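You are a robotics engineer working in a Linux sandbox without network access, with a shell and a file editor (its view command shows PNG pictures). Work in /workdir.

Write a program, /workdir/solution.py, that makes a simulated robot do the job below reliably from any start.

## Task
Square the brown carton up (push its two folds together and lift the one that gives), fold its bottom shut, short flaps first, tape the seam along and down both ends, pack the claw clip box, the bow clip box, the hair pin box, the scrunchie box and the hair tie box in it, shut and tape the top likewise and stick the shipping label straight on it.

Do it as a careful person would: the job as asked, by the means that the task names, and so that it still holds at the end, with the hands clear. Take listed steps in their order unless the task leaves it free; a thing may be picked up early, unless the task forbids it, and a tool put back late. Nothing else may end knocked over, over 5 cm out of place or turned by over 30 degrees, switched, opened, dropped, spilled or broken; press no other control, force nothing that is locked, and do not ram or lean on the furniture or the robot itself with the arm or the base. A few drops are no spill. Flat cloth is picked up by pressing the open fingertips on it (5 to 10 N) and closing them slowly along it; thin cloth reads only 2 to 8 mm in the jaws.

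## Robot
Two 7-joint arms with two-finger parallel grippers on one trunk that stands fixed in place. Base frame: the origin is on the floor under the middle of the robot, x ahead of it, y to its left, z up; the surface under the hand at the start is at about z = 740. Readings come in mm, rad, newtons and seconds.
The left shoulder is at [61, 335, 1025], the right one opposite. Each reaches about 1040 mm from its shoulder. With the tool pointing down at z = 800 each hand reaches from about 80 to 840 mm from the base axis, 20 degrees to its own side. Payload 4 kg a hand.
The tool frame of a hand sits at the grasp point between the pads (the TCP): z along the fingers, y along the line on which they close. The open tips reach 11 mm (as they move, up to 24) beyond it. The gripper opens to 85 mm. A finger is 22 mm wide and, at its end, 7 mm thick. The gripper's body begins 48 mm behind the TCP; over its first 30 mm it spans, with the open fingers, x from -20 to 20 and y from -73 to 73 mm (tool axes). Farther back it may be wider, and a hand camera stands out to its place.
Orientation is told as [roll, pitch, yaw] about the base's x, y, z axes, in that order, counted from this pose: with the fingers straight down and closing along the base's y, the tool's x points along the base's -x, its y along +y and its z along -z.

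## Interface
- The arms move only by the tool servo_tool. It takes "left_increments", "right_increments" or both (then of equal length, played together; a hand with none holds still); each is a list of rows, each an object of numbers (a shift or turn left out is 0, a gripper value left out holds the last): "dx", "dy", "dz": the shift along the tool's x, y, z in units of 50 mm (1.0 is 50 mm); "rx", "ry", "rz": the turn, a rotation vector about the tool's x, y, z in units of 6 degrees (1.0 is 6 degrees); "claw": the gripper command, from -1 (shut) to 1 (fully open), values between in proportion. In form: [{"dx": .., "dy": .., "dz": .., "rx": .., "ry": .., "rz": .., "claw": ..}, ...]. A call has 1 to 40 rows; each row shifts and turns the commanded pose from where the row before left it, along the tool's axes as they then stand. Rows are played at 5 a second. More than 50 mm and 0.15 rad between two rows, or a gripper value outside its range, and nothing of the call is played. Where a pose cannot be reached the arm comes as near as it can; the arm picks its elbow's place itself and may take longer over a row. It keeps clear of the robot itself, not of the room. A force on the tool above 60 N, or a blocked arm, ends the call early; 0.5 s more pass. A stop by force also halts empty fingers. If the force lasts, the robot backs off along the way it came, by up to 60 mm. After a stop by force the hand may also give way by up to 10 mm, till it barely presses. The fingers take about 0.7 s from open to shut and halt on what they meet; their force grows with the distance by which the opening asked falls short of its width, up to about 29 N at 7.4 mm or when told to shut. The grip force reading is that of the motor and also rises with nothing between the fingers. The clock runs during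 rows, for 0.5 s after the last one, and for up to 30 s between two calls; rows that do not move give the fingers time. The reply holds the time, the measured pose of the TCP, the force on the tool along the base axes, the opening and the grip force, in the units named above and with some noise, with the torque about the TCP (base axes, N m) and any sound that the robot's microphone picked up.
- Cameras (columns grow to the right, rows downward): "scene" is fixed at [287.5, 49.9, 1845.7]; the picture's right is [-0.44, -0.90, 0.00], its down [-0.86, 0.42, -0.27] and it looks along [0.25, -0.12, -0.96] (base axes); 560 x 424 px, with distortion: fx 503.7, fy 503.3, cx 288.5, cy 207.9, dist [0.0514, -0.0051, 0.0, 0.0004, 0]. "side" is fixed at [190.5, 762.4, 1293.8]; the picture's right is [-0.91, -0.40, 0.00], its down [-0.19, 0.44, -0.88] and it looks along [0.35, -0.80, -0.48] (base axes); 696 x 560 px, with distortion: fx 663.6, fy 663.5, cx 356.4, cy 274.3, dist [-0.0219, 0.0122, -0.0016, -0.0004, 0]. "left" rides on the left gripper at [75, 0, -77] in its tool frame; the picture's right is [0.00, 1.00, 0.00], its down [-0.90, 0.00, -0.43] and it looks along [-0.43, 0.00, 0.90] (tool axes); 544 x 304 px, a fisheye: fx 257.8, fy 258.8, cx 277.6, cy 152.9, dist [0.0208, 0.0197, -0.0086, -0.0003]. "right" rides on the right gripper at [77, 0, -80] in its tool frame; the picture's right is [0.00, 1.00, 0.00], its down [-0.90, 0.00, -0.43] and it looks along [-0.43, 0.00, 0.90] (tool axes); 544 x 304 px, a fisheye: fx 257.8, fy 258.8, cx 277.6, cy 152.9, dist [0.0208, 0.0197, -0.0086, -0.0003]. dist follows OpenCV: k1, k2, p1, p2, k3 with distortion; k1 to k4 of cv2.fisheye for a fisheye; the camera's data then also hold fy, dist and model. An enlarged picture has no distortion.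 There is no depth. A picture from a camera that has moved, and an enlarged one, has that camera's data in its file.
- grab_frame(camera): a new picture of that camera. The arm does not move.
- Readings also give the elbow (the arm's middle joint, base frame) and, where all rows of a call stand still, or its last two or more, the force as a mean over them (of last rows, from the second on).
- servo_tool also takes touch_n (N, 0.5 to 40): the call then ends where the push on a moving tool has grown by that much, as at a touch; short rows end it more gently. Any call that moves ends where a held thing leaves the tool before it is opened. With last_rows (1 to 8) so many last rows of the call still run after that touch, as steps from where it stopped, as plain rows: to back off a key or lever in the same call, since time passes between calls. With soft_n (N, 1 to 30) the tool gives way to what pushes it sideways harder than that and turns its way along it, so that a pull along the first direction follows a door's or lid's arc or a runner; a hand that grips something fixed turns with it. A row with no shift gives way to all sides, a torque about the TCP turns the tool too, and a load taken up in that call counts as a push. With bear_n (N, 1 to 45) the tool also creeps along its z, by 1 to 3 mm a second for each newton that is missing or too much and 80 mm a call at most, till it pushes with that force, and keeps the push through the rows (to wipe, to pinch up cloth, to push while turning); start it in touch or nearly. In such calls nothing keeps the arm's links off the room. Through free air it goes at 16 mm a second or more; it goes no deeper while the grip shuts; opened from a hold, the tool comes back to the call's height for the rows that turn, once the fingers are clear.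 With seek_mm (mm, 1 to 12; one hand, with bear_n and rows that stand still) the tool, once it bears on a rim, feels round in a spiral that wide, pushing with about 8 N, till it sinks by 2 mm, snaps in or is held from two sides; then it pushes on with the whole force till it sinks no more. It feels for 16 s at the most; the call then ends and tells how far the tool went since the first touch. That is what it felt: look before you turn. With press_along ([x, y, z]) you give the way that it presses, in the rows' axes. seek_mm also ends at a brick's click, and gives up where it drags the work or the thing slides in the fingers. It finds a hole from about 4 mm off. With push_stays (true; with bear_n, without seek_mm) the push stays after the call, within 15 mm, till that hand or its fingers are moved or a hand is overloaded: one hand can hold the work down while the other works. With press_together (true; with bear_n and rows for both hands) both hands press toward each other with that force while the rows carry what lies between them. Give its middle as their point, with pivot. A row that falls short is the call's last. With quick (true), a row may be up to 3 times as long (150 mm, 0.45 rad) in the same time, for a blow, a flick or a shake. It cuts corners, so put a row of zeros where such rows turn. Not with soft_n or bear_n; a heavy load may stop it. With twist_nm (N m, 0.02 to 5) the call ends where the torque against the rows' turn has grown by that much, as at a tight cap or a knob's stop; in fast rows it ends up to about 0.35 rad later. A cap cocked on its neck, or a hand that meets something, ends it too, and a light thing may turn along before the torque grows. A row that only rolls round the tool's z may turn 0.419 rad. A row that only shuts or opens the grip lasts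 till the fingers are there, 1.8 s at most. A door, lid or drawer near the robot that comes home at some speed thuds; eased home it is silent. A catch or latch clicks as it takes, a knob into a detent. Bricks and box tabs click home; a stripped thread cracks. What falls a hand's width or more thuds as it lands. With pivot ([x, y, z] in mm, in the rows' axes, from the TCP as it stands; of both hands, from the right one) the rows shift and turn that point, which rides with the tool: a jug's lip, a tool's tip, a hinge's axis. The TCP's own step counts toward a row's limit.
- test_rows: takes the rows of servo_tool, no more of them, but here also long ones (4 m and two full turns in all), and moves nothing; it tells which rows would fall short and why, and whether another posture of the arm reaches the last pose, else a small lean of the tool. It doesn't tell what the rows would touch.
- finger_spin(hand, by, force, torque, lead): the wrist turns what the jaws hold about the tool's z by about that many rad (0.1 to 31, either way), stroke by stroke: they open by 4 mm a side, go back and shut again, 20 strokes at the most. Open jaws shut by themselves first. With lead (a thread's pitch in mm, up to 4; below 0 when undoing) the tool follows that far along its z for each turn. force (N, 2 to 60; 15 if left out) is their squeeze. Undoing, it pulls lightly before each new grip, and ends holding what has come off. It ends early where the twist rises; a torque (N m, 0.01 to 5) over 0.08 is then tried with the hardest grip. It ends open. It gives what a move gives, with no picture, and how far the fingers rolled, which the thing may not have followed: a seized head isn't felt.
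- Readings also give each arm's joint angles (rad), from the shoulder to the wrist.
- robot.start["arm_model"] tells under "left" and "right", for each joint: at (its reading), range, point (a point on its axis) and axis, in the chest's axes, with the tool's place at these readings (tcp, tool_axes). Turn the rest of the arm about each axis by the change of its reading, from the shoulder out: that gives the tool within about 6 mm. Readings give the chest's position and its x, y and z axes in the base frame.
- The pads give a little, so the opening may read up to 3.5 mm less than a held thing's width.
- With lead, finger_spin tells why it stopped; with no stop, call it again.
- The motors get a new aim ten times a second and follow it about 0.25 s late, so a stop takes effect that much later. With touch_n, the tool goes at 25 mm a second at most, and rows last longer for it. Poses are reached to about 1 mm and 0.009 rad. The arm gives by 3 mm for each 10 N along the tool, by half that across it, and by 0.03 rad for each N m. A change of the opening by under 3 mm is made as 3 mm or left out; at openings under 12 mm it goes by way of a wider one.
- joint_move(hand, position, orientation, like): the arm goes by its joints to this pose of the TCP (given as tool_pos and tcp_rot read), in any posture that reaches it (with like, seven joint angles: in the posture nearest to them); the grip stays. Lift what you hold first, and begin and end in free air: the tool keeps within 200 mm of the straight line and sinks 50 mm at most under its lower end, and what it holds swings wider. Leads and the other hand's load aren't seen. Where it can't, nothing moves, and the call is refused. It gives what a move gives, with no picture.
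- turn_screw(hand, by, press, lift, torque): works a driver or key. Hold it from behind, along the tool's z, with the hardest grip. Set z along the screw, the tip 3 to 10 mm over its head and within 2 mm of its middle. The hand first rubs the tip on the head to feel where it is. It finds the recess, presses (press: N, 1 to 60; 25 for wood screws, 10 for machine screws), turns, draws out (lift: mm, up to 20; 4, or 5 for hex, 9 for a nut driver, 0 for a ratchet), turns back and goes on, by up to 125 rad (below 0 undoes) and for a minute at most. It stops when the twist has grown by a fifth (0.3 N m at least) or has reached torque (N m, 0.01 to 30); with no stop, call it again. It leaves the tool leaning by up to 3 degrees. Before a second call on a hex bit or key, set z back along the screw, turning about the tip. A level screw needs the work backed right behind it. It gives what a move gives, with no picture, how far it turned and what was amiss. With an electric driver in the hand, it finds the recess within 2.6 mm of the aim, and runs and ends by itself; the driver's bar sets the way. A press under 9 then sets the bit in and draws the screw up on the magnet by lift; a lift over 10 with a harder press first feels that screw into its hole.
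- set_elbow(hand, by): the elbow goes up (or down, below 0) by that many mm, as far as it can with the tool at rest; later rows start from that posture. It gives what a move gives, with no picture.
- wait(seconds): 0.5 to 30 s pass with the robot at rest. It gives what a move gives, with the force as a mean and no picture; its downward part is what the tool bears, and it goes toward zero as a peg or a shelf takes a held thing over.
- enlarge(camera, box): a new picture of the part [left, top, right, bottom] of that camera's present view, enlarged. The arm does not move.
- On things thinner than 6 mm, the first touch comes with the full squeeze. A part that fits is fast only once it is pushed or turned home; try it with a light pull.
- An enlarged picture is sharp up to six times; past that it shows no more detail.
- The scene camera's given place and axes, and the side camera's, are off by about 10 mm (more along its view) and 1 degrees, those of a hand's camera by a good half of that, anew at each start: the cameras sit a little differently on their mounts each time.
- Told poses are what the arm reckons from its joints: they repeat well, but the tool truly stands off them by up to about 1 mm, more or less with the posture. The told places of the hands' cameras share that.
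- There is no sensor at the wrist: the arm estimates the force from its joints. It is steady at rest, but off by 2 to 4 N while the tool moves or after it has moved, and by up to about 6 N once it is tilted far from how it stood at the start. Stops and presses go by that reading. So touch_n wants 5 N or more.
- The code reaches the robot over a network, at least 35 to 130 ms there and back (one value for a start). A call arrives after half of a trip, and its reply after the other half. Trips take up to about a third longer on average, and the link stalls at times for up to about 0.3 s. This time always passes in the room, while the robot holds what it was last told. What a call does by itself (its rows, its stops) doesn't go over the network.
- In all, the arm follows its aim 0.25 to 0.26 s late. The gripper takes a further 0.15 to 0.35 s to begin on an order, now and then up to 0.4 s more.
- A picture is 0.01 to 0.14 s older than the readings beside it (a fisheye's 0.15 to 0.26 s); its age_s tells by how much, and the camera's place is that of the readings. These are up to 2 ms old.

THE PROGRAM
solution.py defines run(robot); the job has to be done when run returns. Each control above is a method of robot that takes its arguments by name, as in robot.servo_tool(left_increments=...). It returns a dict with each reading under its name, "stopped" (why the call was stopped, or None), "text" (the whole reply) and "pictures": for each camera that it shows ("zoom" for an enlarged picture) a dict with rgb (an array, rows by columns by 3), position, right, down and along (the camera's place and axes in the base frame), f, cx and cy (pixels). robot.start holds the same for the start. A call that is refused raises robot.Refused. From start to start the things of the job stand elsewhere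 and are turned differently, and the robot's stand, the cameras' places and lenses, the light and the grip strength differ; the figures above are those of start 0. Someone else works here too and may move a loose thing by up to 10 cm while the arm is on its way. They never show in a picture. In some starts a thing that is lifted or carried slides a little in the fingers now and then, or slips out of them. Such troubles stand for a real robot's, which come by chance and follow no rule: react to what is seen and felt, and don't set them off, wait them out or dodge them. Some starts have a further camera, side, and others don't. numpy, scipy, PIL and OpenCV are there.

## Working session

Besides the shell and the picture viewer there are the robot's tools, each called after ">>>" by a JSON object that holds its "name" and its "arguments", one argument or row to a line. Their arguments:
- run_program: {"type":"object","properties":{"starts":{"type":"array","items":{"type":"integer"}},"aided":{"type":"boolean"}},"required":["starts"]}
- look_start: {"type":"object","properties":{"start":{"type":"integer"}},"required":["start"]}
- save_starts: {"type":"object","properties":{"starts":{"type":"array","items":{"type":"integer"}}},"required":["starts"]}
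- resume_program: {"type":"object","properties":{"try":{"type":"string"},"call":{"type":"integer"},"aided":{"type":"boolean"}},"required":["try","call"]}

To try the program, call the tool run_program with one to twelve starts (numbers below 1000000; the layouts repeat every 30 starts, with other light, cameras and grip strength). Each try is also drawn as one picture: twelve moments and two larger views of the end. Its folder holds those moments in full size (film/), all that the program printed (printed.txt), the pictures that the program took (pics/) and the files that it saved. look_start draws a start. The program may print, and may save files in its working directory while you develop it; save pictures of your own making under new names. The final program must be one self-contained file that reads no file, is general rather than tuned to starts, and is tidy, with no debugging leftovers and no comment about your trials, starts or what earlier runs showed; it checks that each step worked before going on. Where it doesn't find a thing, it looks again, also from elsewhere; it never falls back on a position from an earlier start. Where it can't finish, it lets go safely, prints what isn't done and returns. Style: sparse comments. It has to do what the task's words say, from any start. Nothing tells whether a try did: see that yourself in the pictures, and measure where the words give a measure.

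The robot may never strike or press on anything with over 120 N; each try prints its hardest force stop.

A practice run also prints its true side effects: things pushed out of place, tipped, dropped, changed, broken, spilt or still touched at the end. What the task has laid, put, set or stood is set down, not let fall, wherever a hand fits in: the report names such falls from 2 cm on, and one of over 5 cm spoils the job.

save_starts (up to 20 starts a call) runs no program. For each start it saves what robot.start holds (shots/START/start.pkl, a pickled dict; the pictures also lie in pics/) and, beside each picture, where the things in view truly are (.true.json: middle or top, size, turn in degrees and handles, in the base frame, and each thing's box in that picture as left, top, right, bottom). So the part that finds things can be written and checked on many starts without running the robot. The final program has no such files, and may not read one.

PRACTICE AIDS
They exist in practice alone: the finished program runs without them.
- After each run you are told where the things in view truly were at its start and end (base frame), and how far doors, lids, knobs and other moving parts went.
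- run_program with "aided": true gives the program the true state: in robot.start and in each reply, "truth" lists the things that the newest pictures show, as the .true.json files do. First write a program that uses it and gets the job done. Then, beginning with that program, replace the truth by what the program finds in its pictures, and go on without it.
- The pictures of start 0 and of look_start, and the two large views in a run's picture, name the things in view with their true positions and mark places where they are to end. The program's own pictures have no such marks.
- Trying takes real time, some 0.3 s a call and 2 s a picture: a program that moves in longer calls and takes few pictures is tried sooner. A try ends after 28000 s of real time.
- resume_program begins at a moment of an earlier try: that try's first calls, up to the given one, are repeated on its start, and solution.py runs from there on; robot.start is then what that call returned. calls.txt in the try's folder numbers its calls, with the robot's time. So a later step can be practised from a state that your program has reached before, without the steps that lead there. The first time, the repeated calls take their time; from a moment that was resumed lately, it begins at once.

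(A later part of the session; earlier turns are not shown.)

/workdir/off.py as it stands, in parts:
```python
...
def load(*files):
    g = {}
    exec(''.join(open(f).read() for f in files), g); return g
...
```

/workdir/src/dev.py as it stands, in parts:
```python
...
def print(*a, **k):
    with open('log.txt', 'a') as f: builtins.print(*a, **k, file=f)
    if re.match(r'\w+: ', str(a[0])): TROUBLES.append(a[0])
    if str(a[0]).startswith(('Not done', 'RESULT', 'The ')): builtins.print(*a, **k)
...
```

```bash
cd /workdir && cat src/see.py; cat build.py
```

```text
class Eyes(Bot):
    """Knows where the things are."""

    def __init__(self, robot):
        super().__init__(robot)
        self.mount, self.views = {}, []
        self.place, self.axis, self.roll, self.shear, self.flaps = None, -Y, 0, 2., OPEN
        self.seen_roll, self.in_hand = 0, SAGGED
        self.gun = self.label = self.tray = None
        self.boxes = {}

    def top(self):
        return TOP_UPSIDE_DOWN if self.roll == 90 else TOP_UPRIGHT

    def view(self, h):
        self.wait(.5)
        view = View(self.call('grab_frame', camera=h)['pictures'][h], self.pose(h), self.gap(h))
        if h in self.mount:
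            view.settle(*self.mount[h])
        return view

    def look(self, h, target, along, distance, ups):
        other = HANDS[h == 'left']
        if norm((self.aim[other][0]-target)[:2]) < 330:
            self.park(other)
        self.stage(h, self.choose(h, [[viewpoint(target, along, distance, up)] for up in ups], ()), 85, ())
        return self.view(h)

    def find(self, name, h, search, target, distance, ups, along=-Z, middle=lambda found: found[0]):
        """Looks again, from elsewhere, until the thing is plainly seen near the picture's middle."""
        self.views = []
        for k in range(5):
            self.views = [self.look(h, target, along, distance, ups[k:]+ups[:k])]+self.views[:2]
            found, agree = search(self.views)
            if agree > .6:
                off, target = norm((middle(found)-target)[:2]), at_height(middle(found), target[2])
                if agree > GOOD and off < 60:
                    return found
            else:
                distance = 420
            along = .35*heading(100+140*k)-Z
        raise Failed(f'the {name} is not plainly seen')

    def confirm(self, name, place, fitted):
        found, agree = fitted
        if agree < .7 or norm((found[0]-place)[:2]) > 11:
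            raise Failed(f'the {name} is not where it was')

    # The first look round

    def calibrate(self, h):
        side = 1 if h == 'left' else -1

        def look(target, tilt, distance, up):
            target = at_height(target+self.random.normal(0, 15, 3), TABLE)
            return self.look(h, target, tilt-Z, distance, [heading(side*(up+d)) for d in (0, 30, -30)])

        def settle(error, margin):
            for view in views:
                view.settle(error, wood, margin)

        self.mount.pop(h, None)
        views = [look(V(x, side*y, 0), ahead*X, 430, up) for x, y, ahead, up in ((470, 240, 0, 90), (480, 280, 0, 0), (640, 140, .4, -20))]
        wood = wood_tint(views)
        settle(np.zeros(6), 25)
        carton = largest(views, TABLE, 'card')[1]
        self.room.put('leaflet', carton+400*X, 0, (400, 900, 265))
        views += [look(carton, tilt, distance, up) for tilt, distance, up in ((0*X, 260, 0), (-.2*side*Y, 310, -80), (.3*X, 420, -125))]
        settle(np.zeros(6), 25)
        x, agree = fit_mount(views)
        if agree < .9:
            raise Failed(f'the {h} camera does not show the flat carton plainly')
        settle(x[3:], 3)
        self.mount[h] = x[3:], wood
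        self.place, self.axis = at_height(x, TABLE), heading(x[2])
        return views

    def survey(self):
        self.room.put('things', V(560, 0, 0), 0, (700, 1500, 110))
        self.room.put('leaflet', V(880, 0, 0), 0, (400, 900, 265))
        for _ in range(2):
            middles, radii = self.arm['right'].balls(self.joints('right')[None])
            self.room.wall = min(NEAREST_WALL, (middles[0, :, 1]-radii).min()-20)
            self.park('right', 85)
        views = self.calibrate('left')
        self.park('left')
        views += self.calibrate('right')
        near, far = table_corners(views)
        on_table = [view.within(near, far) for view in views]
        found = {'leaflet': find_leaflet(on_table), 'label': best_fit(search_label(views)), 'gun': best_fit(search_gun(views))}
        for name, (_, agree) in found.items():
            if agree < .75:
                raise Failed(f'the {name} is not plainly seen')
        self.boxes = {name: largest(views, TABLE+30, name)[1] for name in BOXES}
        self.tray = find_tray(on_table)
        self.room.edge, self.room.wall = near[:2]
        self.room.drop('things')
        self.room.put('tray', *self.tray, (218, 212, 38))
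        self.note_leaflet(*found['leaflet'][0])
        self.note_label(*found['label'][0])
        self.note_gun(*found['gun'][0])

    def note_leaflet(self, edge, axes):
        R = axes @ turn(X, -33)
        self.room.boxes['leaflet'] = edge+axes @ V(0, 87, 133)+60*R[:, 1], R, V(212, 60, 160)

    # The carton

    def note_carton(self):
        points = np.concatenate(carton_parts(0*Z, 0, self.roll, self.shear, self.flaps))-TABLE*Z
        low, high = points.min(0), points.max(0)
        middle = self.place+frame(Z, self.axis) @ (low+high)/2
        self.room.put('carton', middle, bearing(self.axis), (*(high-low)[:2], high[2]))

    def see_carton(self, h='left'):
        def search(views):
            return best_fit(search_carton(views, self.place, self.axis, (self.roll, self.seen_roll), self.shear, self.flaps), .86)

        self.note_carton()
        u, v = self.axis, across(self.axis)
        if self.roll % 180:
            way = at_height(self.place, self.top()), 320, [v, -u, u, -v]
        elif self.shear < 15:
            way = self.place-30*v, 400, [v, -v, u, -u]
        else:
            way = self.place+50*Z, 380, [-v, u, -u, v], .55*v-Z
        self.place, self.axis, self.roll, self.shear, self.flaps = self.find('carton', h, search, *way)
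        self.seen_roll = self.roll
        self.note_carton()

    def confirm_carton(self, *hands):
        views = [self.view(h) for h in hands]
        self.confirm('carton', self.place, fit_carton(views, self.place, self.axis, self.roll, self.shear, self.flaps))

    def seam_is_taped(self):
        self.see_carton()
        t, g, middle = -self.axis, across(self.axis), at_height(self.place, self.top())
        shows = [np.quantile(stands_out(self.views[0], middle+np.outer(range(-90, 91, 15), t), g), .2)]
        for h, n in (('left', t), ('right', -t)):
            end = middle+LONG/2*n
            view = self.look(h, end-20*Z, -.83*n-Z, 220, [n, across(n), -across(n)])
            shows.append(stands_out(view, end-np.outer((20, 30), Z), g).min())
        return min(shows) > .17 and self.flaps[2:].min() > 75

    # The gun

    def note_gun(self, roller, axes):
        self.gun = roller, axes
        for part, middle, half in (('handle', V(-222, 30, 0), V(75, 13, 17)), ('roll', V(-104, 57, 0), V(52, 52, 29)),
                                   ('roller', V(-25, 10, 0), V(39, 24, 29))):
            self.room.boxes['gun '+part] = roller+axes @ middle, axes, half

    def note_grip(self):
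        self.arm['left'].load = gun_balls(self.in_hand)

    def see_gun(self):
        def middle(pose):
            return pose[0]+pose[1] @ V(-150, 30, 0)

        self.note_gun(*self.find('tape gun', 'left', lambda views: best_fit(search_gun(views)),
                                 at_height(middle(self.gun), GUN_AXIS), 300, [-Y, Y, X], middle=middle))
        return self.gun

    def see_grip(self):
        view = self.view('left')
        (p, R), gun = view.pose, held(view.pose, self.in_hand)
        (roller, axes), agree = fit_gun([view], gun, IN_FINGERS, gun[1], 'white')
        if agree < GOOD:
            raise Failed('the gun does not sit in the hand as it should')
        place = (p-roller) @ axes
        self.in_hand = gun_grip(np.arcsin(axes[:, 0] @ R[:, 2])/DEG, -place[0], place[2])
        self.note_grip()

    # The boxes and the label

    def floor_at(self, spot):
        middle, yaw = self.tray
        return TRAY_FLOOR if np.abs((spot-middle) @ turn(Z, yaw))[:2].max() < 100 else TABLE

    def see_box(self, name):
        pose = self.find(name, 'right', lambda views: best_fit(search_box(views, name, self.floor_at)),
                         at_height(self.boxes[name], TABLE+25), 250, [X, Y, -Y, -X])
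        self.boxes[name] = pose[0]
        return pose

    def is_packed(self, name):
        self.see_carton('right')
        found = patches(chart(self.views[:1], TABLE+50, name) > .5)
        spots = [np.abs((middle-self.place) @ frame(Z, self.axis)) for area, middle, *_ in found if area > 700]
        return any(a < LONG/2 and b < SHORT/2 for a, b, _ in spots)

    def note_label(self, middle, axes):
        self.label = middle, axes
        self.room.put('feeder', middle+60*axes[:, 0], bearing(axes[:, 0]), (110, 100, 106))

    def see_label(self):
        self.note_label(*self.find('label', 'left', lambda views: best_fit(search_label(views), .88), self.label[0], 240, [X, -Y, Y]))
        return self.label

    def see_pinch(self, pinch):
        """The right camera tells how the label sits in the left hand."""
        view, (p, R) = self.view('right'), self.pose('left')
        middle, axes = held((p, R), pinch)
        pivot = p+R[:, 2]*tip_reach(0)
        starts = [(pivot+T @ (middle-pivot), T @ axes) for T in (turn(axes[:, 2], angle) for angle in (0, 25, -25))]
        (middle, axes), agree = best_fit(fit_label([view], start, axes) for start in starts)
        if agree < .7:
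            raise Failed('the label is not in the hand')
        return (p-middle) @ axes, axes.T @ R
"""python3 build.py [truth|real|final] [KEY=VALUE ...] [resume=RUN:STEP]"""
import sys, glob, pickle, re, py_compile
mode = sys.argv[1]
files = dict(real='core cam dev geo vision shapes see job dev2', final='core geo vision shapes see job')[mode].split()
s = ''.join(open(f'/workdir/src/{f}.py').read() for f in files)
for a in sys.argv[2:]:
    k, v = a.split('=', 1)
    if k == 'resume':
        r, n, *view = v.split(':'); d = glob.glob(f'/workdir/runs/{r}*')[0]; t, blob = pickle.load(open(d+'/states.pkl', 'rb'))[int(n)]
        if view:
            w = pickle.load(open(d+'/data.pkl', 'rb'))[int(view[0])]; S = pickle.loads(blob); S['job'].update(w['me']); S['truth'] = w['truth']; t, blob = w['t'], pickle.dumps(S)
        s += f'RESUME = {blob!r}\nFIRST = {n}\n'; print(d, 't', t)
        print(''.join([l for l in open(d+'/calls.txt') if any(abs(float(x)-t) < .11 for x in re.findall(r'\d+\.\d+', l)[:1])][-3:]))
    elif k == 'add': s += open(v).read()
    else: s += f'{k} = {v}\n'
open('/workdir/solution.py', 'w').write(s); py_compile.compile('/workdir/solution.py', doraise=True)
```

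```bash
cd /workdir && ls -d runs/* 2>/dev/null | tail -3; ls; d=$(ls -d */070_start91* 2>/dev/null | head -1); echo $d; grep -n -B14 -A8 'STOP' $d/log.txt | cut -c1-200
```

```text
runs/070_start95
runs/070_start96
runs/070_start97
__pycache__
build.py
exp
ikstudy.py
mk.sh
mont.py
off.py
pics
runs
shots
sim.py
solution.py
src
start0
tmp
tools.py
runs/070_start91
63-    jm l [ 262.   24. 1236.] [-1.   0.2 -2.2  1.4  0.3  1.5  0.8]
64-    jm l [ 340.   32. 1200.] [-0.4  0.5 -2.   1.4  0.7  1.6  1.3]
65-    jm l [ 377.  -66. 1075.] [ 0.2  0.8 -1.7  1.5  1.1  1.6  1.9]
66-    confirm carton [-3,2,0] 0.93
67-    see_carton @34 roll 90 [484,-127] yaw -119 shear 89 flaps [90,90,49,50] err [1,-2] -0.2 true 89 [88,97,49,50] [98]
68-fold_long_flaps t=482 l[1,0,1] r[0,1,0] bbf=50 bw=91 fbf=49 lbf=88 lw=89 rbf=97 | c[417,-86,861] y-119 t90
69-#5 tape the bottom t=482
70-    see_carton @35 roll 90 [484,-127] yaw -119 shear 89 flaps [90,90,49,50] err [1,-2] -0.2 true 89 [88,97,49,50] [98]
71-    see_gun @36 [318,185,769] up [0,0,10] err [-1,-3,0] 0.3 tilt 0 [98]
72-    confirm tape gun [2,0,0] 0.96
73-take_gun t=511 l[3,-1,-6] r[-1,1,-1] bbf=50 fbf=49 lbf=88 lw=89 | c[417,-86,861] y-119 t90
74-    jm l [ 654.   27. 1382.] [-0.4  0.2 -0.9  1.5 -0.2  0.1 -1.1]
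75-    OTHER POSTURE left [-0.1  0.2 -0.5  1.2 -0.4  0.3 -1.4] [-0.2  0.3 -0.7  0.8 -0.8 -0.5 -1.4]
76-    jm l [ 656.  311. 1795.] [-0.2  0.3 -0.7  0.8 -0.8 -0.5 -1.4]
77:    STOP stopped (left hand): the arm was blocked; the commanded pose is now the measured t=519 [4.6, -2.0, -7.6] [2.3, -1.5, -1.9]
78-run_tape t=519 l[5,-2,-8] r[2,-2,-2] bbf=50 btf=1 bw=91 fbf=49 lbf=88 | c[417,-86,861] y-119 t90
79-tape_seam: stopped (left hand): the arm was blocked; the commanded pose is now the measured one
80-put_gun_back t=540 l[2,0,-1] r[2,0,-1] bbf=50 fbf=49 lbf=88 lw=89 | c[417,-86,861] y-119 t90
81-    see_carton @38 roll 90 [484,-127] yaw -119 shear 89 flaps [90,90,49,50] err [1,-2] -0.2 true 89 [88,97,49,50] [98]
82-    see_gun @39 [313,185,769] up [0,0,10] err [-1,-3,0] 0.4 tilt 0 [98]
83-    confirm tape gun [2,0,0] 0.96
84-take_gun t=576 l[2,1,-5] r[-1,0,0] bbf=50 fbf=49 lbf=88 lw=89 | c[417,-86,861] y-119 t90
85-    REFUSED joint_move left it found no way there; nothing moved [ 613.  229. 1309.] [-0.1 -0.1 -0.3  2.  -0.5 -0.2  0.1] from [364. 181. 964.] [-0.3  0.1 -0.9  2.2  0.3  0.7 -0.7]
```

```bash
cd /workdir && sed -n 84,125p runs/070_start91/log.txt | cut -c1-200; for s in 89 93 94; do echo == $s; grep -n -B8 -A14 'no clear way' runs/070_start$s/log.txt | cut -c1-200; done; python3 - <<'E'
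import pickle,glob
d=pickle.load(open(glob.glob('shots/*/start.pkl')[0],'rb'))
print(d['arm_model']['left']['range'], d['arm_model']['right']['range'])
E
grep -n 'joint_move' runs/070_start91/calls.txt | sed -n 40,60p | cut -c1-250
```

```text
take_gun t=576 l[2,1,-5] r[-1,0,0] bbf=50 fbf=49 lbf=88 lw=89 | c[417,-86,861] y-119 t90
    REFUSED joint_move left it found no way there; nothing moved [ 613.  229. 1309.] [-0.1 -0.1 -0.3  2.  -0.5 -0.2  0.1] from [364. 181. 964.] [-0.3  0.1 -0.9  2.2  0.3  0.7 -0.7]
    jm l [ 581.  107. 1208.] [-0.3 -0.  -0.6  1.9 -0.3  0.1 -0.6]
    REFUSED joint_move left it found no way there; nothing moved [ 630.  332. 1525.] [-0.2 -0.1 -0.4  1.6 -0.9 -0.5 -0.6] from [ 582.  108. 1208.] [-0.4 -0.  -0.8  1.9 -0.3  0.1 -0.6]
    REFUSED joint_move left it found no way there; nothing moved [ 538. -120. 1379.] [ 0.2  0.2 -1.   1.6 -1.1 -0.7 -1. ] from [ 582.  108. 1208.] [-0.4 -0.  -0.8  1.9 -0.3  0.1 -0.6]
    REFUSED joint_move left it found no way there; nothing moved [ 560.  -71. 1394.] [ 0.1  0.2 -0.9  1.6 -1.1 -0.6 -1. ] from [ 582.  108. 1208.] [-0.4 -0.  -0.8  1.9 -0.3  0.1 -0.6]
    REFUSED joint_move left it found no way there; nothing moved [ 535. -121. 1386.] [ 0.2  0.2 -0.9  1.6 -1.1 -0.6 -1. ] from [ 582.  108. 1208.] [-0.4 -0.  -0.8  1.9 -0.3  0.1 -0.6]
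    jm l [ 542.   69. 1246.] [-0.  -0.1 -0.6  2.  -0.7 -0.2 -0.5]
    REFUSED joint_move left it found no way there; nothing moved [ 499. -110. 1351.] [ 0.4  0.1 -0.8  1.7 -1.3 -0.8 -0.9] from [ 542.   69. 1245.] [-0.1 -0.1 -0.6  2.  -0.6 -0.2 -0.5]
    REFUSED joint_move left it found no way there; nothing moved [ 586.  -51. 1426.] [ 0.3  0.2 -0.8  1.5 -1.2 -0.8 -1. ] from [ 542.   69. 1245.] [-0.1 -0.1 -0.6  2.  -0.6 -0.2 -0.5]
    jm l [ 524. -115. 1376.] [ 0.2  0.2 -0.9  1.7 -1.1 -0.7 -0.8]
    jm l [ 312. -203. 1223.] [ 0.8  0.4 -1.2  1.4 -1.8 -1.4 -1.4]
run_tape t=596 l[3,0,-4] r[1,0,-2] bbf=50 btf=1 bw=91 fbf=49 lbf=88 | c[417,-86,861] y-119 t90
tape_seam: the left arm has no clear way
put_gun_back t=618 l[1,1,-2] r[0,-1,-1] bbf=50 fbf=49 lbf=88 lw=89 | c[417,-86,861] y-119 t90
    see_carton @41 roll 90 [484,-127] yaw -119 shear 89 flaps [90,90,49,50] err [1,-1] -0.2 true 89 [88,97,49,50] [98]
    see_gun @42 [313,185,769] up [0,0,10] err [-2,0,0] -0.2 tilt 0 [98]
    confirm tape gun [2,-1,0] 0.98
take_gun t=658 l[2,1,-4] r[1,0,-2] bbf=50 fbf=49 lbf=88 lw=89 | c[417,-86,861] y-119 t90
    see_grip @44 37.2 [-193.3   30.    10. ] gap 22.0 true 37.7 193.1 8.8 []
    stage right margin 8
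    confirm carton [0,1,0] 0.97
hold_seam t=679 l[5,0,-3] r[-1,-1,9] bbf=90 bw=91 fbf=90 lbf=90 lw=89 rbf=97 | c[417,-86,861] y-119 t90
    see_grip @46 37.2 [-193.4   30.    10.3] gap 22.0 true 37.1 193.0 8.6 []
      go [0,-1,3] [0,-4,6] [1,0,7] 4 False
      go [5,-1,3] [4,-2,-1] [-4,2,12] 13 False
      go [3,-1,2] [2,-2,-2] [-3,2,13] 13 False
      go [1,-1,3] [2,-2,0] [-3,2,13] 13 False
      go [2,-1,2] [2,-3,-1] [-3,2,12] 13 True
run_tape t=740 l[4,-2,-4] r[0,0,0] bbf=90 bw=91 fbf=90 lbf=90 lw=89 rbf=97 rw=89 | c[417,-87,861] y-119 t90
put_gun_back t=764 l[1,3,0] r[1,1,-1] fbf=90 lbf=90 lw=89 rbf=97 rw=89 | c[417,-87,861] y-119 t90
    see_gun @47 [317,185,769] up [0,0,10] err [-2,0,0] 0.7 tilt 0 [99]
    see_carton @48 roll 90 [484,-127] yaw -118 shear 88 flaps [90,90,90,90] err [1,-1] 0.7 true 89 [90,97,90,90] [96]
    seam_is_taped @48+3 True [96]
#6 stand it upright t=788
    see_carton @51 roll 90 [484,-127] yaw -118 shear 88 flaps [90,90,90,90] err [0,-1] 0.8 true 89 [90,97,90,90] [97]
    confirm carton [-1,1,0] 0.95
turn_carton t=822 l[1,0,0] r[-1,2,-2] bbf=90 bw=91 fbf=90 lbf=90 lw=89 rbf=97 rw=89 | c[403,-129,861] y-90 t90
    see_carton @54 roll 90 [480,-131] yaw -90 shear 89 flaps [90,90,90,90] err [1,-1] 0.4 true 89 [90,97,90,90] [97]
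    jm r [ 586. -365. 1155.] [-1.   0.1 -1.2  1.7  0.6  0.7 -0.2]
    jm r [ 603. -169. 1221.] [-1.  -0.  -1.2  2.   0.9 -0.1 -0.2]
    jm r [ 623. -272. 1149.] [-0.9  0.3 -0.7  2.   1.5 -0.7  0.2]
== 89
95-    REFUSED joint_move left it found no way there; nothing moved [ 486.  -61. 1565.] [-0.8 -0.2 -1.5  1.4 -1.7 -0.4 -0.7] from [ 590.   41. 1334.] [-1.2 -0.1 -1.5  1.7 -1.6  0.2 -0.2]
96-    REFUSED joint_move left it found no way there; nothing moved [ 489.  -70. 1316.] [-0.7  0.1 -1.6  1.7 -1.9 -0.4 -0.7] from [ 590.   41. 1334.] [-1.2 -0.1 -1.5  1.7 -1.6  0.2 -0.2]
97-    REFUSED joint_move left it found no way there; nothing moved [ 556.   -8. 1473.] [-0.8  0.  -1.6  1.4 -2.1 -0.4 -0.5] from [ 590.   41. 1334.] [-1.2 -0.1 -1.5  1.7 -1.6  0.2 -0.2]
98-    REFUSED joint_move left it found no way there; nothing moved [ 523.  -59. 1438.] [-0.7  0.  -1.6  1.5 -1.9 -0.3 -0.7] from [ 590.   41. 1334.] [-1.2 -0.1 -1.5  1.7 -1.6  0.2 -0.2]
99-    REFUSED joint_move left it found no way there; nothing moved [ 408. -118. 1437.] [-0.7  0.4 -2.   1.6 -2.  -0.4 -0.7] from [ 590.   41. 1334.] [-1.2 -0.1 -1.5  1.7 -1.6  0.2 -0.2]
100-    REFUSED joint_move left it found no way there; nothing moved [ 587.   22. 1490.] [-0.7  0.2 -1.5  1.4 -1.9 -0.5 -0.7] from [ 590.   41. 1334.] [-1.2 -0.1 -1.5  1.7 -1.6  0.2 -0.2]
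101-    REFUSED joint_move left it found no way there; nothing moved [ 490.  187. 1738.] [-0.4 -0.2 -0.8  1.1 -2.1 -0.5 -0.7] from [ 590.   41. 1334.] [-1.2 -0.1 -1.5  1.7 -1.6  0.2 -0.2]
102-run_tape t=579 l[0,0,-10] r[0,-1,-1] bbf=50 btf=1 bw=92 fbf=51 lbf=97 rbf=88 | c[436,-22,861] y-131 t90
103:tape_seam: the left arm has no clear way
104-put_gun_back t=606 l[0,0,-2] r[0,-1,0] bbf=50 fbf=51 lbf=97 lw=88 | c[436,-22,861] y-131 t90
105-    set_elbow
106-    jm l [ 486.  144. 1133.] [-2.4 -0.3 -2.6  1.3 -0.1  1.4  0.1]
107-    jm l [ 467.  -51. 1126.] [-2.  -0.3 -2.6  1.4 -0.3  1.1  0.2]
108-    see_carton @38 roll 90 [493,-74] yaw -131 shear 88 flaps [90,90,51,50] err [0,0] -0.2 true 88 [97,88,51,50] [96]
109-    see_gun @39 [424,221,769] up [0,0,10] err [-2,1,0] 0.7 tilt 0 [98]
110-    jm l [ 513.  176. 1165.] [-1.6 -0.4 -1.8  1.5  0.1  1.1 -1.5]
111-    jm l [ 555.  182. 1226.] [-1.1  0.1 -1.6  1.6  0.5  0.8 -1.6]
112-    jm l [475. 223. 912.] [-0.5  0.6 -1.2  2.1  1.1  0.9 -1.4]
113-    confirm tape gun [2,-2,0] 0.96
114-take_gun t=654 l[-1,-1,-6] r[-1,-1,0] bbf=50 fbf=51 lbf=97 lw=88 | c[436,-22,861] y-131 t90
115-    jm l [ 618.  267. 1284.] [-0.7  0.4 -1.5  1.4  1.1  1.3 -0.5]
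116-    jm l [ 534.  394. 1545.] [-0.7  0.3 -1.7  0.7  1.4  1.6  0.1]
117-    jm l [ 530.   91. 1371.] [-0.3  0.5 -1.9  1.2  1.5  1.7  0.9]
--
274-    jm l [ 613.   30. 1046.] [ 0.3  0.7 -0.9  1.8 -1.3 -1.4 -1.2]
275-    jm l [424. -67. 940.] [ 1.   0.9 -0.7  1.8 -1.5 -1.7 -1.3]
276-    see_pinch @111 moved [-9,0,0] 1.7 err [3,0,6] -1.4 tilt 35 [97]
277-    see_pinch @112 moved [0,1,0] -0.5 err [3,-1,5] 0.0 tilt 35 [97]
278-    confirm carton [1,0,0] 0.91
279-    see_carton @114 roll 270 [503,-71] yaw -133 shear 88 flaps [90,90,90,90] err [0,0] 0.7 true 88 [91,93,90,90] [89]
280-stick_label t=1716 l[0,0,-2] r[0,0,0] bbf=90 btf=90 bw=92 ftf=90 ltf=91 lw=88 rtf=93 rw=88 | c[560,-123,788] y-134 t90
281-#17 clear the hands t=1716
282:RESULT 2142 s real, 1 troubles: tape_seam: the left arm has no clear way
== 93
73-    REFUSED joint_move left it found no way there; nothing moved [ 628.   40. 1347.] [ 0.4  0.1 -0.3  1.7 -1.3 -0.5 -1.1] from [ 615.  232. 1260.] [ 0.2 -0.1  0.   1.9 -0.7  0.1 -0.9]
74-    REFUSED joint_move left it found no way there; nothing moved [ 601.    5. 1441.] [ 0.3  0.1 -0.5  1.6 -1.3 -0.5 -1.3] from [ 615.  232. 1260.] [ 0.2 -0.1  0.   1.9 -0.7  0.1 -0.9]
75-    REFUSED joint_move left it found no way there; nothing moved [ 610.   31. 1348.] [ 0.3  0.1 -0.4  1.7 -1.3 -0.6 -1.2] from [ 615.  232. 1260.] [ 0.2 -0.1  0.   1.9 -0.7  0.1 -0.9]
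76-    REFUSED joint_move left it found no way there; nothing moved [ 582.   12. 1364.] [ 0.5  0.1 -0.3  1.7 -1.4 -0.5 -1.1] from [ 615.  232. 1260.] [ 0.2 -0.1  0.   1.9 -0.7  0.1 -0.9]
77-    REFUSED joint_move left it found no way there; nothing moved [ 565.   55. 1509.] [ 0.3 -0.1 -0.4  1.6 -1.3 -0.5 -1.3] from [ 615.  232. 1260.] [ 0.2 -0.1  0.   1.9 -0.7  0.1 -0.9]
78-    REFUSED joint_move left it found no way there; nothing moved [ 572.  -41. 1331.] [ 0.4  0.1 -0.5  1.7 -1.4 -0.6 -1.1] from [ 615.  232. 1260.] [ 0.2 -0.1  0.   1.9 -0.7  0.1 -0.9]
79-    REFUSED joint_move left it found no way there; nothing moved [ 571.  -39. 1338.] [ 0.4  0.1 -0.5  1.7 -1.4 -0.6 -1.1] from [ 615.  232. 1260.] [ 0.2 -0.1  0.   1.9 -0.7  0.1 -0.9]
80-run_tape t=554 l[0,-2,-4] r[0,0,-1] bbf=51 bw=92 fbf=49 lbf=96 rbf=89 | c[419,-73,861] y-123 t90
81:tape_seam: the left arm has no clear way
82-put_gun_back t=578 l[-1,-1,0] r[-1,0,-2] fbf=49 ftf=1 lbf=96 lw=88 rbf=89 | c[419,-73,861] y-123 t90
83-    see_carton @43 roll 90 [483,-119] yaw -123 shear 88 flaps [90,90,49,51] err [1,-2] -0.2 true 88 [96,89,49,51] [97]
84-    see_gun @44 [387,165,769] up [0,0,10] err [-2,-3,0] 0.5 tilt 0 [99]
85-    confirm tape gun [1,0,0] 0.97
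86-take_gun t=616 l[-1,0,-5] r[-1,0,-1] fbf=49 ftf=1 lbf=96 lw=88 rbf=89 | c[419,-73,861] y-123 t90
87-    REFUSED joint_move left it found no way there; nothing moved [ 427.  -87. 1591.] [ 0.2 -0.1 -0.6  1.5 -0.7 -0.2 -1.2] from [437. 166. 962.] [ 0.8  0.2  0.3  2.1  0.2  0.7 -0.7]
88-    jm l [ 625.  -67. 1215.] [ 0.6  0.3 -0.   1.7 -0.4  0.  -0.6]
89-    REFUSED joint_move left it found no way there; nothing moved [ 735.   43. 1462.] [ 0.4  0.3 -0.3  1.3 -1.1 -0.6 -0.5] from [ 625.  -67. 1214.] [ 0.6  0.3 -0.   1.7 -0.4  0.  -0.7]
90-    REFUSED joint_move left it found no way there; nothing moved [ 760.   -5. 1276.] [ 0.4  0.5 -0.3  1.4 -1.2 -0.6 -0.7] from [ 625.  -67. 1214.] [ 0.6  0.3 -0.   1.7 -0.4  0.  -0.7]
91-    REFUSED joint_move left it found no way there; nothing moved [ 696.  -78. 1548.] [ 0.5  0.4 -0.5  1.  -1.1 -0.6 -0.7] from [ 625.  -67. 1214.] [ 0.6  0.3 -0.   1.7 -0.4  0.  -0.7]
92-    jm l [ 549. -121. 1480.] [ 0.4  0.1 -0.5  1.5 -0.9 -0.4 -0.9]
93-    jm l [ 471. -181. 1389.] [ 0.5  0.3 -0.8  1.5 -1.4 -0.8 -1.1]
94-    jm l [ 306. -183. 1223.] [ 0.6  0.4 -1.2  1.5 -1.9 -1.3 -1.4]
95-    see_grip @46 36.4 [-193.2   30.     6.5] gap 21.8 true 37.7 192.7 5.0 []
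--
245-    jm l [ 356.  503. 1019.] [-0.   0.1  0.2  1.9  0.4  1.1 -0.1]
246-    jm l [ 492.  392. 1029.] [0.7 0.5 0.1 2.1 1.3 1.3 0.5]
247-    jm l [ 405. -105.  934.] [1.4 0.9 0.1 2.3 2.2 1.5 1. ]
248-    see_pinch @120 moved [3,-1,0] 0.3 err [4,0,7] 2.3 tilt 35 [94]
249-    confirm carton [4,-1,0] 0.85
250-    see_carton @122 roll 270 [485,-115] yaw -124 shear 88 flaps [90,90,90,90] err [0,-2] 0.2 true 88 [92,93,90,90] [94]
251-stick_label t=1685 l[-2,0,0] r[-1,2,-2] bbf=90 btf=90 bw=92 ftf=90 ltf=92 lw=88 rtf=93 rw=88 | c[550,-154,788] y-124 t90
252-#17 clear the hands t=1685
253:RESULT 2136 s real, 2 troubles: tape_seam: the left arm has no clear way; pack: the hair pin box is not where it was
== 94
68-    REFUSED joint_move left it found no way there; nothing moved [ 536. -101. 1404.] [ 0.4  0.1 -0.5  1.6 -1.2 -0.5 -0.8] from [ 617.   15. 1315.] [ 0.5  0.1  0.1  1.6 -0.5  0.2 -0.5]
69-    REFUSED joint_move left it found no way there; nothing moved [ 554.  -24. 1628.] [ 0.4  0.1 -0.6  1.2 -1.4 -0.6 -0.9] from [ 617.   15. 1315.] [ 0.5  0.1  0.1  1.6 -0.5  0.2 -0.5]
70-    REFUSED joint_move left it found no way there; nothing moved [ 556.  -64. 1574.] [ 0.3  0.1 -0.6  1.3 -1.2 -0.4 -1. ] from [ 617.   15. 1315.] [ 0.5  0.1  0.1  1.6 -0.5  0.2 -0.5]
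71-    REFUSED joint_move left it found no way there; nothing moved [ 514. -169. 1377.] [ 0.5  0.2 -0.7  1.6 -1.2 -0.5 -1. ] from [ 617.   15. 1315.] [ 0.5  0.1  0.1  1.6 -0.5  0.2 -0.5]
72-    REFUSED joint_move left it found no way there; nothing moved [ 689.  179. 1662.] [ 0.2  0.2 -0.2  1.1 -1.  -0.3 -1. ] from [ 617.   15. 1315.] [ 0.5  0.1  0.1  1.6 -0.5  0.2 -0.5]
73-    REFUSED joint_move left it found no way there; nothing moved [ 593. -103. 1384.] [ 0.3  0.2 -0.7  1.5 -1.2 -0.4 -0.9] from [ 617.   15. 1315.] [ 0.5  0.1  0.1  1.6 -0.5  0.2 -0.5]
74-    REFUSED joint_move left it found no way there; nothing moved [ 538. -122. 1468.] [ 0.4  0.1 -0.6  1.5 -1.1 -0.5 -0.9] from [ 617.   15. 1315.] [ 0.5  0.1  0.1  1.6 -0.5  0.2 -0.5]
75-run_tape t=481 l[0,-2,-7] r[-1,1,-2] bbf=51 btf=1 bw=93 fbf=50 lbf=89 rbf=96 | c[430,-55,861] y-124 t90
76:tape_seam: the left arm has no clear way
77-put_gun_back t=504 l[-3,0,-1] r[-1,0,0] fbf=50 lbf=89 lw=87 rbf=96 | c[430,-55,861] y-124 t90
78-    see_carton @37 roll 90 [494,-102] yaw -124 shear 87 flaps [90,90,49,51] err [3,-1] -0.4 true 87 [89,96,50,51] [96]
79-    see_gun @38 [436,187,769] up [0,0,10] err [0,-1,0] 0.6 tilt 0 [99]
80-    confirm tape gun [1,1,0] 0.95
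81-take_gun t=538 l[-1,-2,-6] r[-2,1,0] fbf=50 lbf=89 lw=87 rbf=96 | c[430,-55,861] y-124 t90
82-    REFUSED joint_move left it found no way there; nothing moved [ 595.  336. 1668.] [-0.2 -0.1 -0.2  1.4 -0.8 -0.2 -1.2] from [487. 189. 963.] [ 0.7  0.2  0.4  2.   0.1  0.6 -0.5]
83-    REFUSED joint_move left it found no way there; nothing moved [ 578.   93. 1378.] [ 0.6 -0.1  0.1  1.9 -0.8 -0.2 -1.3] from [487. 189. 963.] [ 0.7  0.2  0.4  2.   0.1  0.6 -0.5]
84-    jm l [ 550.  394. 1223.] [ 0.1 -0.2  0.2  2.2 -0.7 -0.1 -0.4]
85-    REFUSED joint_move left it found no way there; nothing moved [ 570.   67. 1310.] [ 0.3  0.  -0.5  1.9 -1.4 -0.6 -0.8] from [ 550.  393. 1223.] [ 0.2 -0.2  0.2  2.2 -0.7 -0.1 -0.4]
86-    REFUSED joint_move left it found no way there; nothing moved [ 577.   65. 1324.] [ 0.3  0.  -0.5  1.8 -1.4 -0.7 -0.9] from [ 550.  393. 1223.] [ 0.2 -0.2  0.2  2.2 -0.7 -0.1 -0.4]
87-    jm l [ 581.  103. 1319.] [ 0.3 -0.  -0.4  1.9 -1.3 -0.6 -0.8]
88-    jm l [ 316. -162. 1223.] [ 0.5  0.3 -1.2  1.5 -2.  -1.2 -1.3]
89-    see_grip @40 33.6 [-189.7   30.    15.6] gap 22.0 true 38.1 189.3 9.1 []
90-    jm r [ 608. -209. 1424.] [-0.5  0.3 -1.3  0.9  0.9  1.3  0. ]
--
246-    jm l [ 479. -123. 1039.] [ 0.5  0.7 -1.   1.3  1.2  1.4  1.2]
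247-    jm l [ 409. -122.  939.] [ 1.1  0.9 -0.5  1.8  1.7  1.6  1.8]
248-    see_pinch @114 moved [-2,0,0] 4.5 err [4,0,6] -2.3 tilt 36 [97]
249-    see_pinch @115 moved [0,0,0] -0.2 err [4,0,6] -1.2 tilt 35 [97]
250-    confirm carton [3,-2,0] 0.83
251-    see_carton @117 roll 270 [491,-122] yaw -124 shear 88 flaps [90,90,90,90] err [2,-1] 0.5 true 88 [92,92,90,90] [90]
252-stick_label t=1626 l[1,0,-2] r[0,0,-2] bbf=90 btf=90 bw=92 ftf=90 ltf=92 lw=88 rtf=92 rw=88 | c[554,-162,788] y-125 t90
253-#17 clear the hands t=1626
254:RESULT 2033 s real, 1 troubles: tape_seam: the left arm has no clear way
[[-3.05433, 3.05433], [-2.19911, 2.19911], [-3.05433, 3.05433], [0.03491, 2.53073], [-3.05433, 3.05433], [-2.04204, 2.04204], [-3.05433, 3.05433]] [[-3.05433, 3.05433], [-2.19911, 2.19911], [-3.05433, 3.05433], [0.03491, 2.53073], [-3.05433, 3.05433], [-2.04204, 2.04204], [-3.05433, 3.05433]]
292:292 590.8 s joint_move
293:293 596.0 s joint_move
399:399 840.6 s joint_move
400:400 843.7 s joint_move
401:401 846.3 s joint_move
402:402 849.0 s joint_move
417:417 871.0 s joint_move
418:418 873.9 s joint_move
427:427 897.0 s joint_move
428:428 899.8 s joint_move
429:429 902.6 s joint_move
430:430 905.4 s joint_move
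431:431 908.2 s joint_move
446:446 930.1 s joint_move
447:447 932.5 s joint_move
460:460 953.9 s joint_move
461:461 956.5 s joint_move
462:462 960.0 s joint_move
463:463 963.4 s joint_move
645:645 1315.7 s joint_move
646:646 1318.2 s joint_move
```

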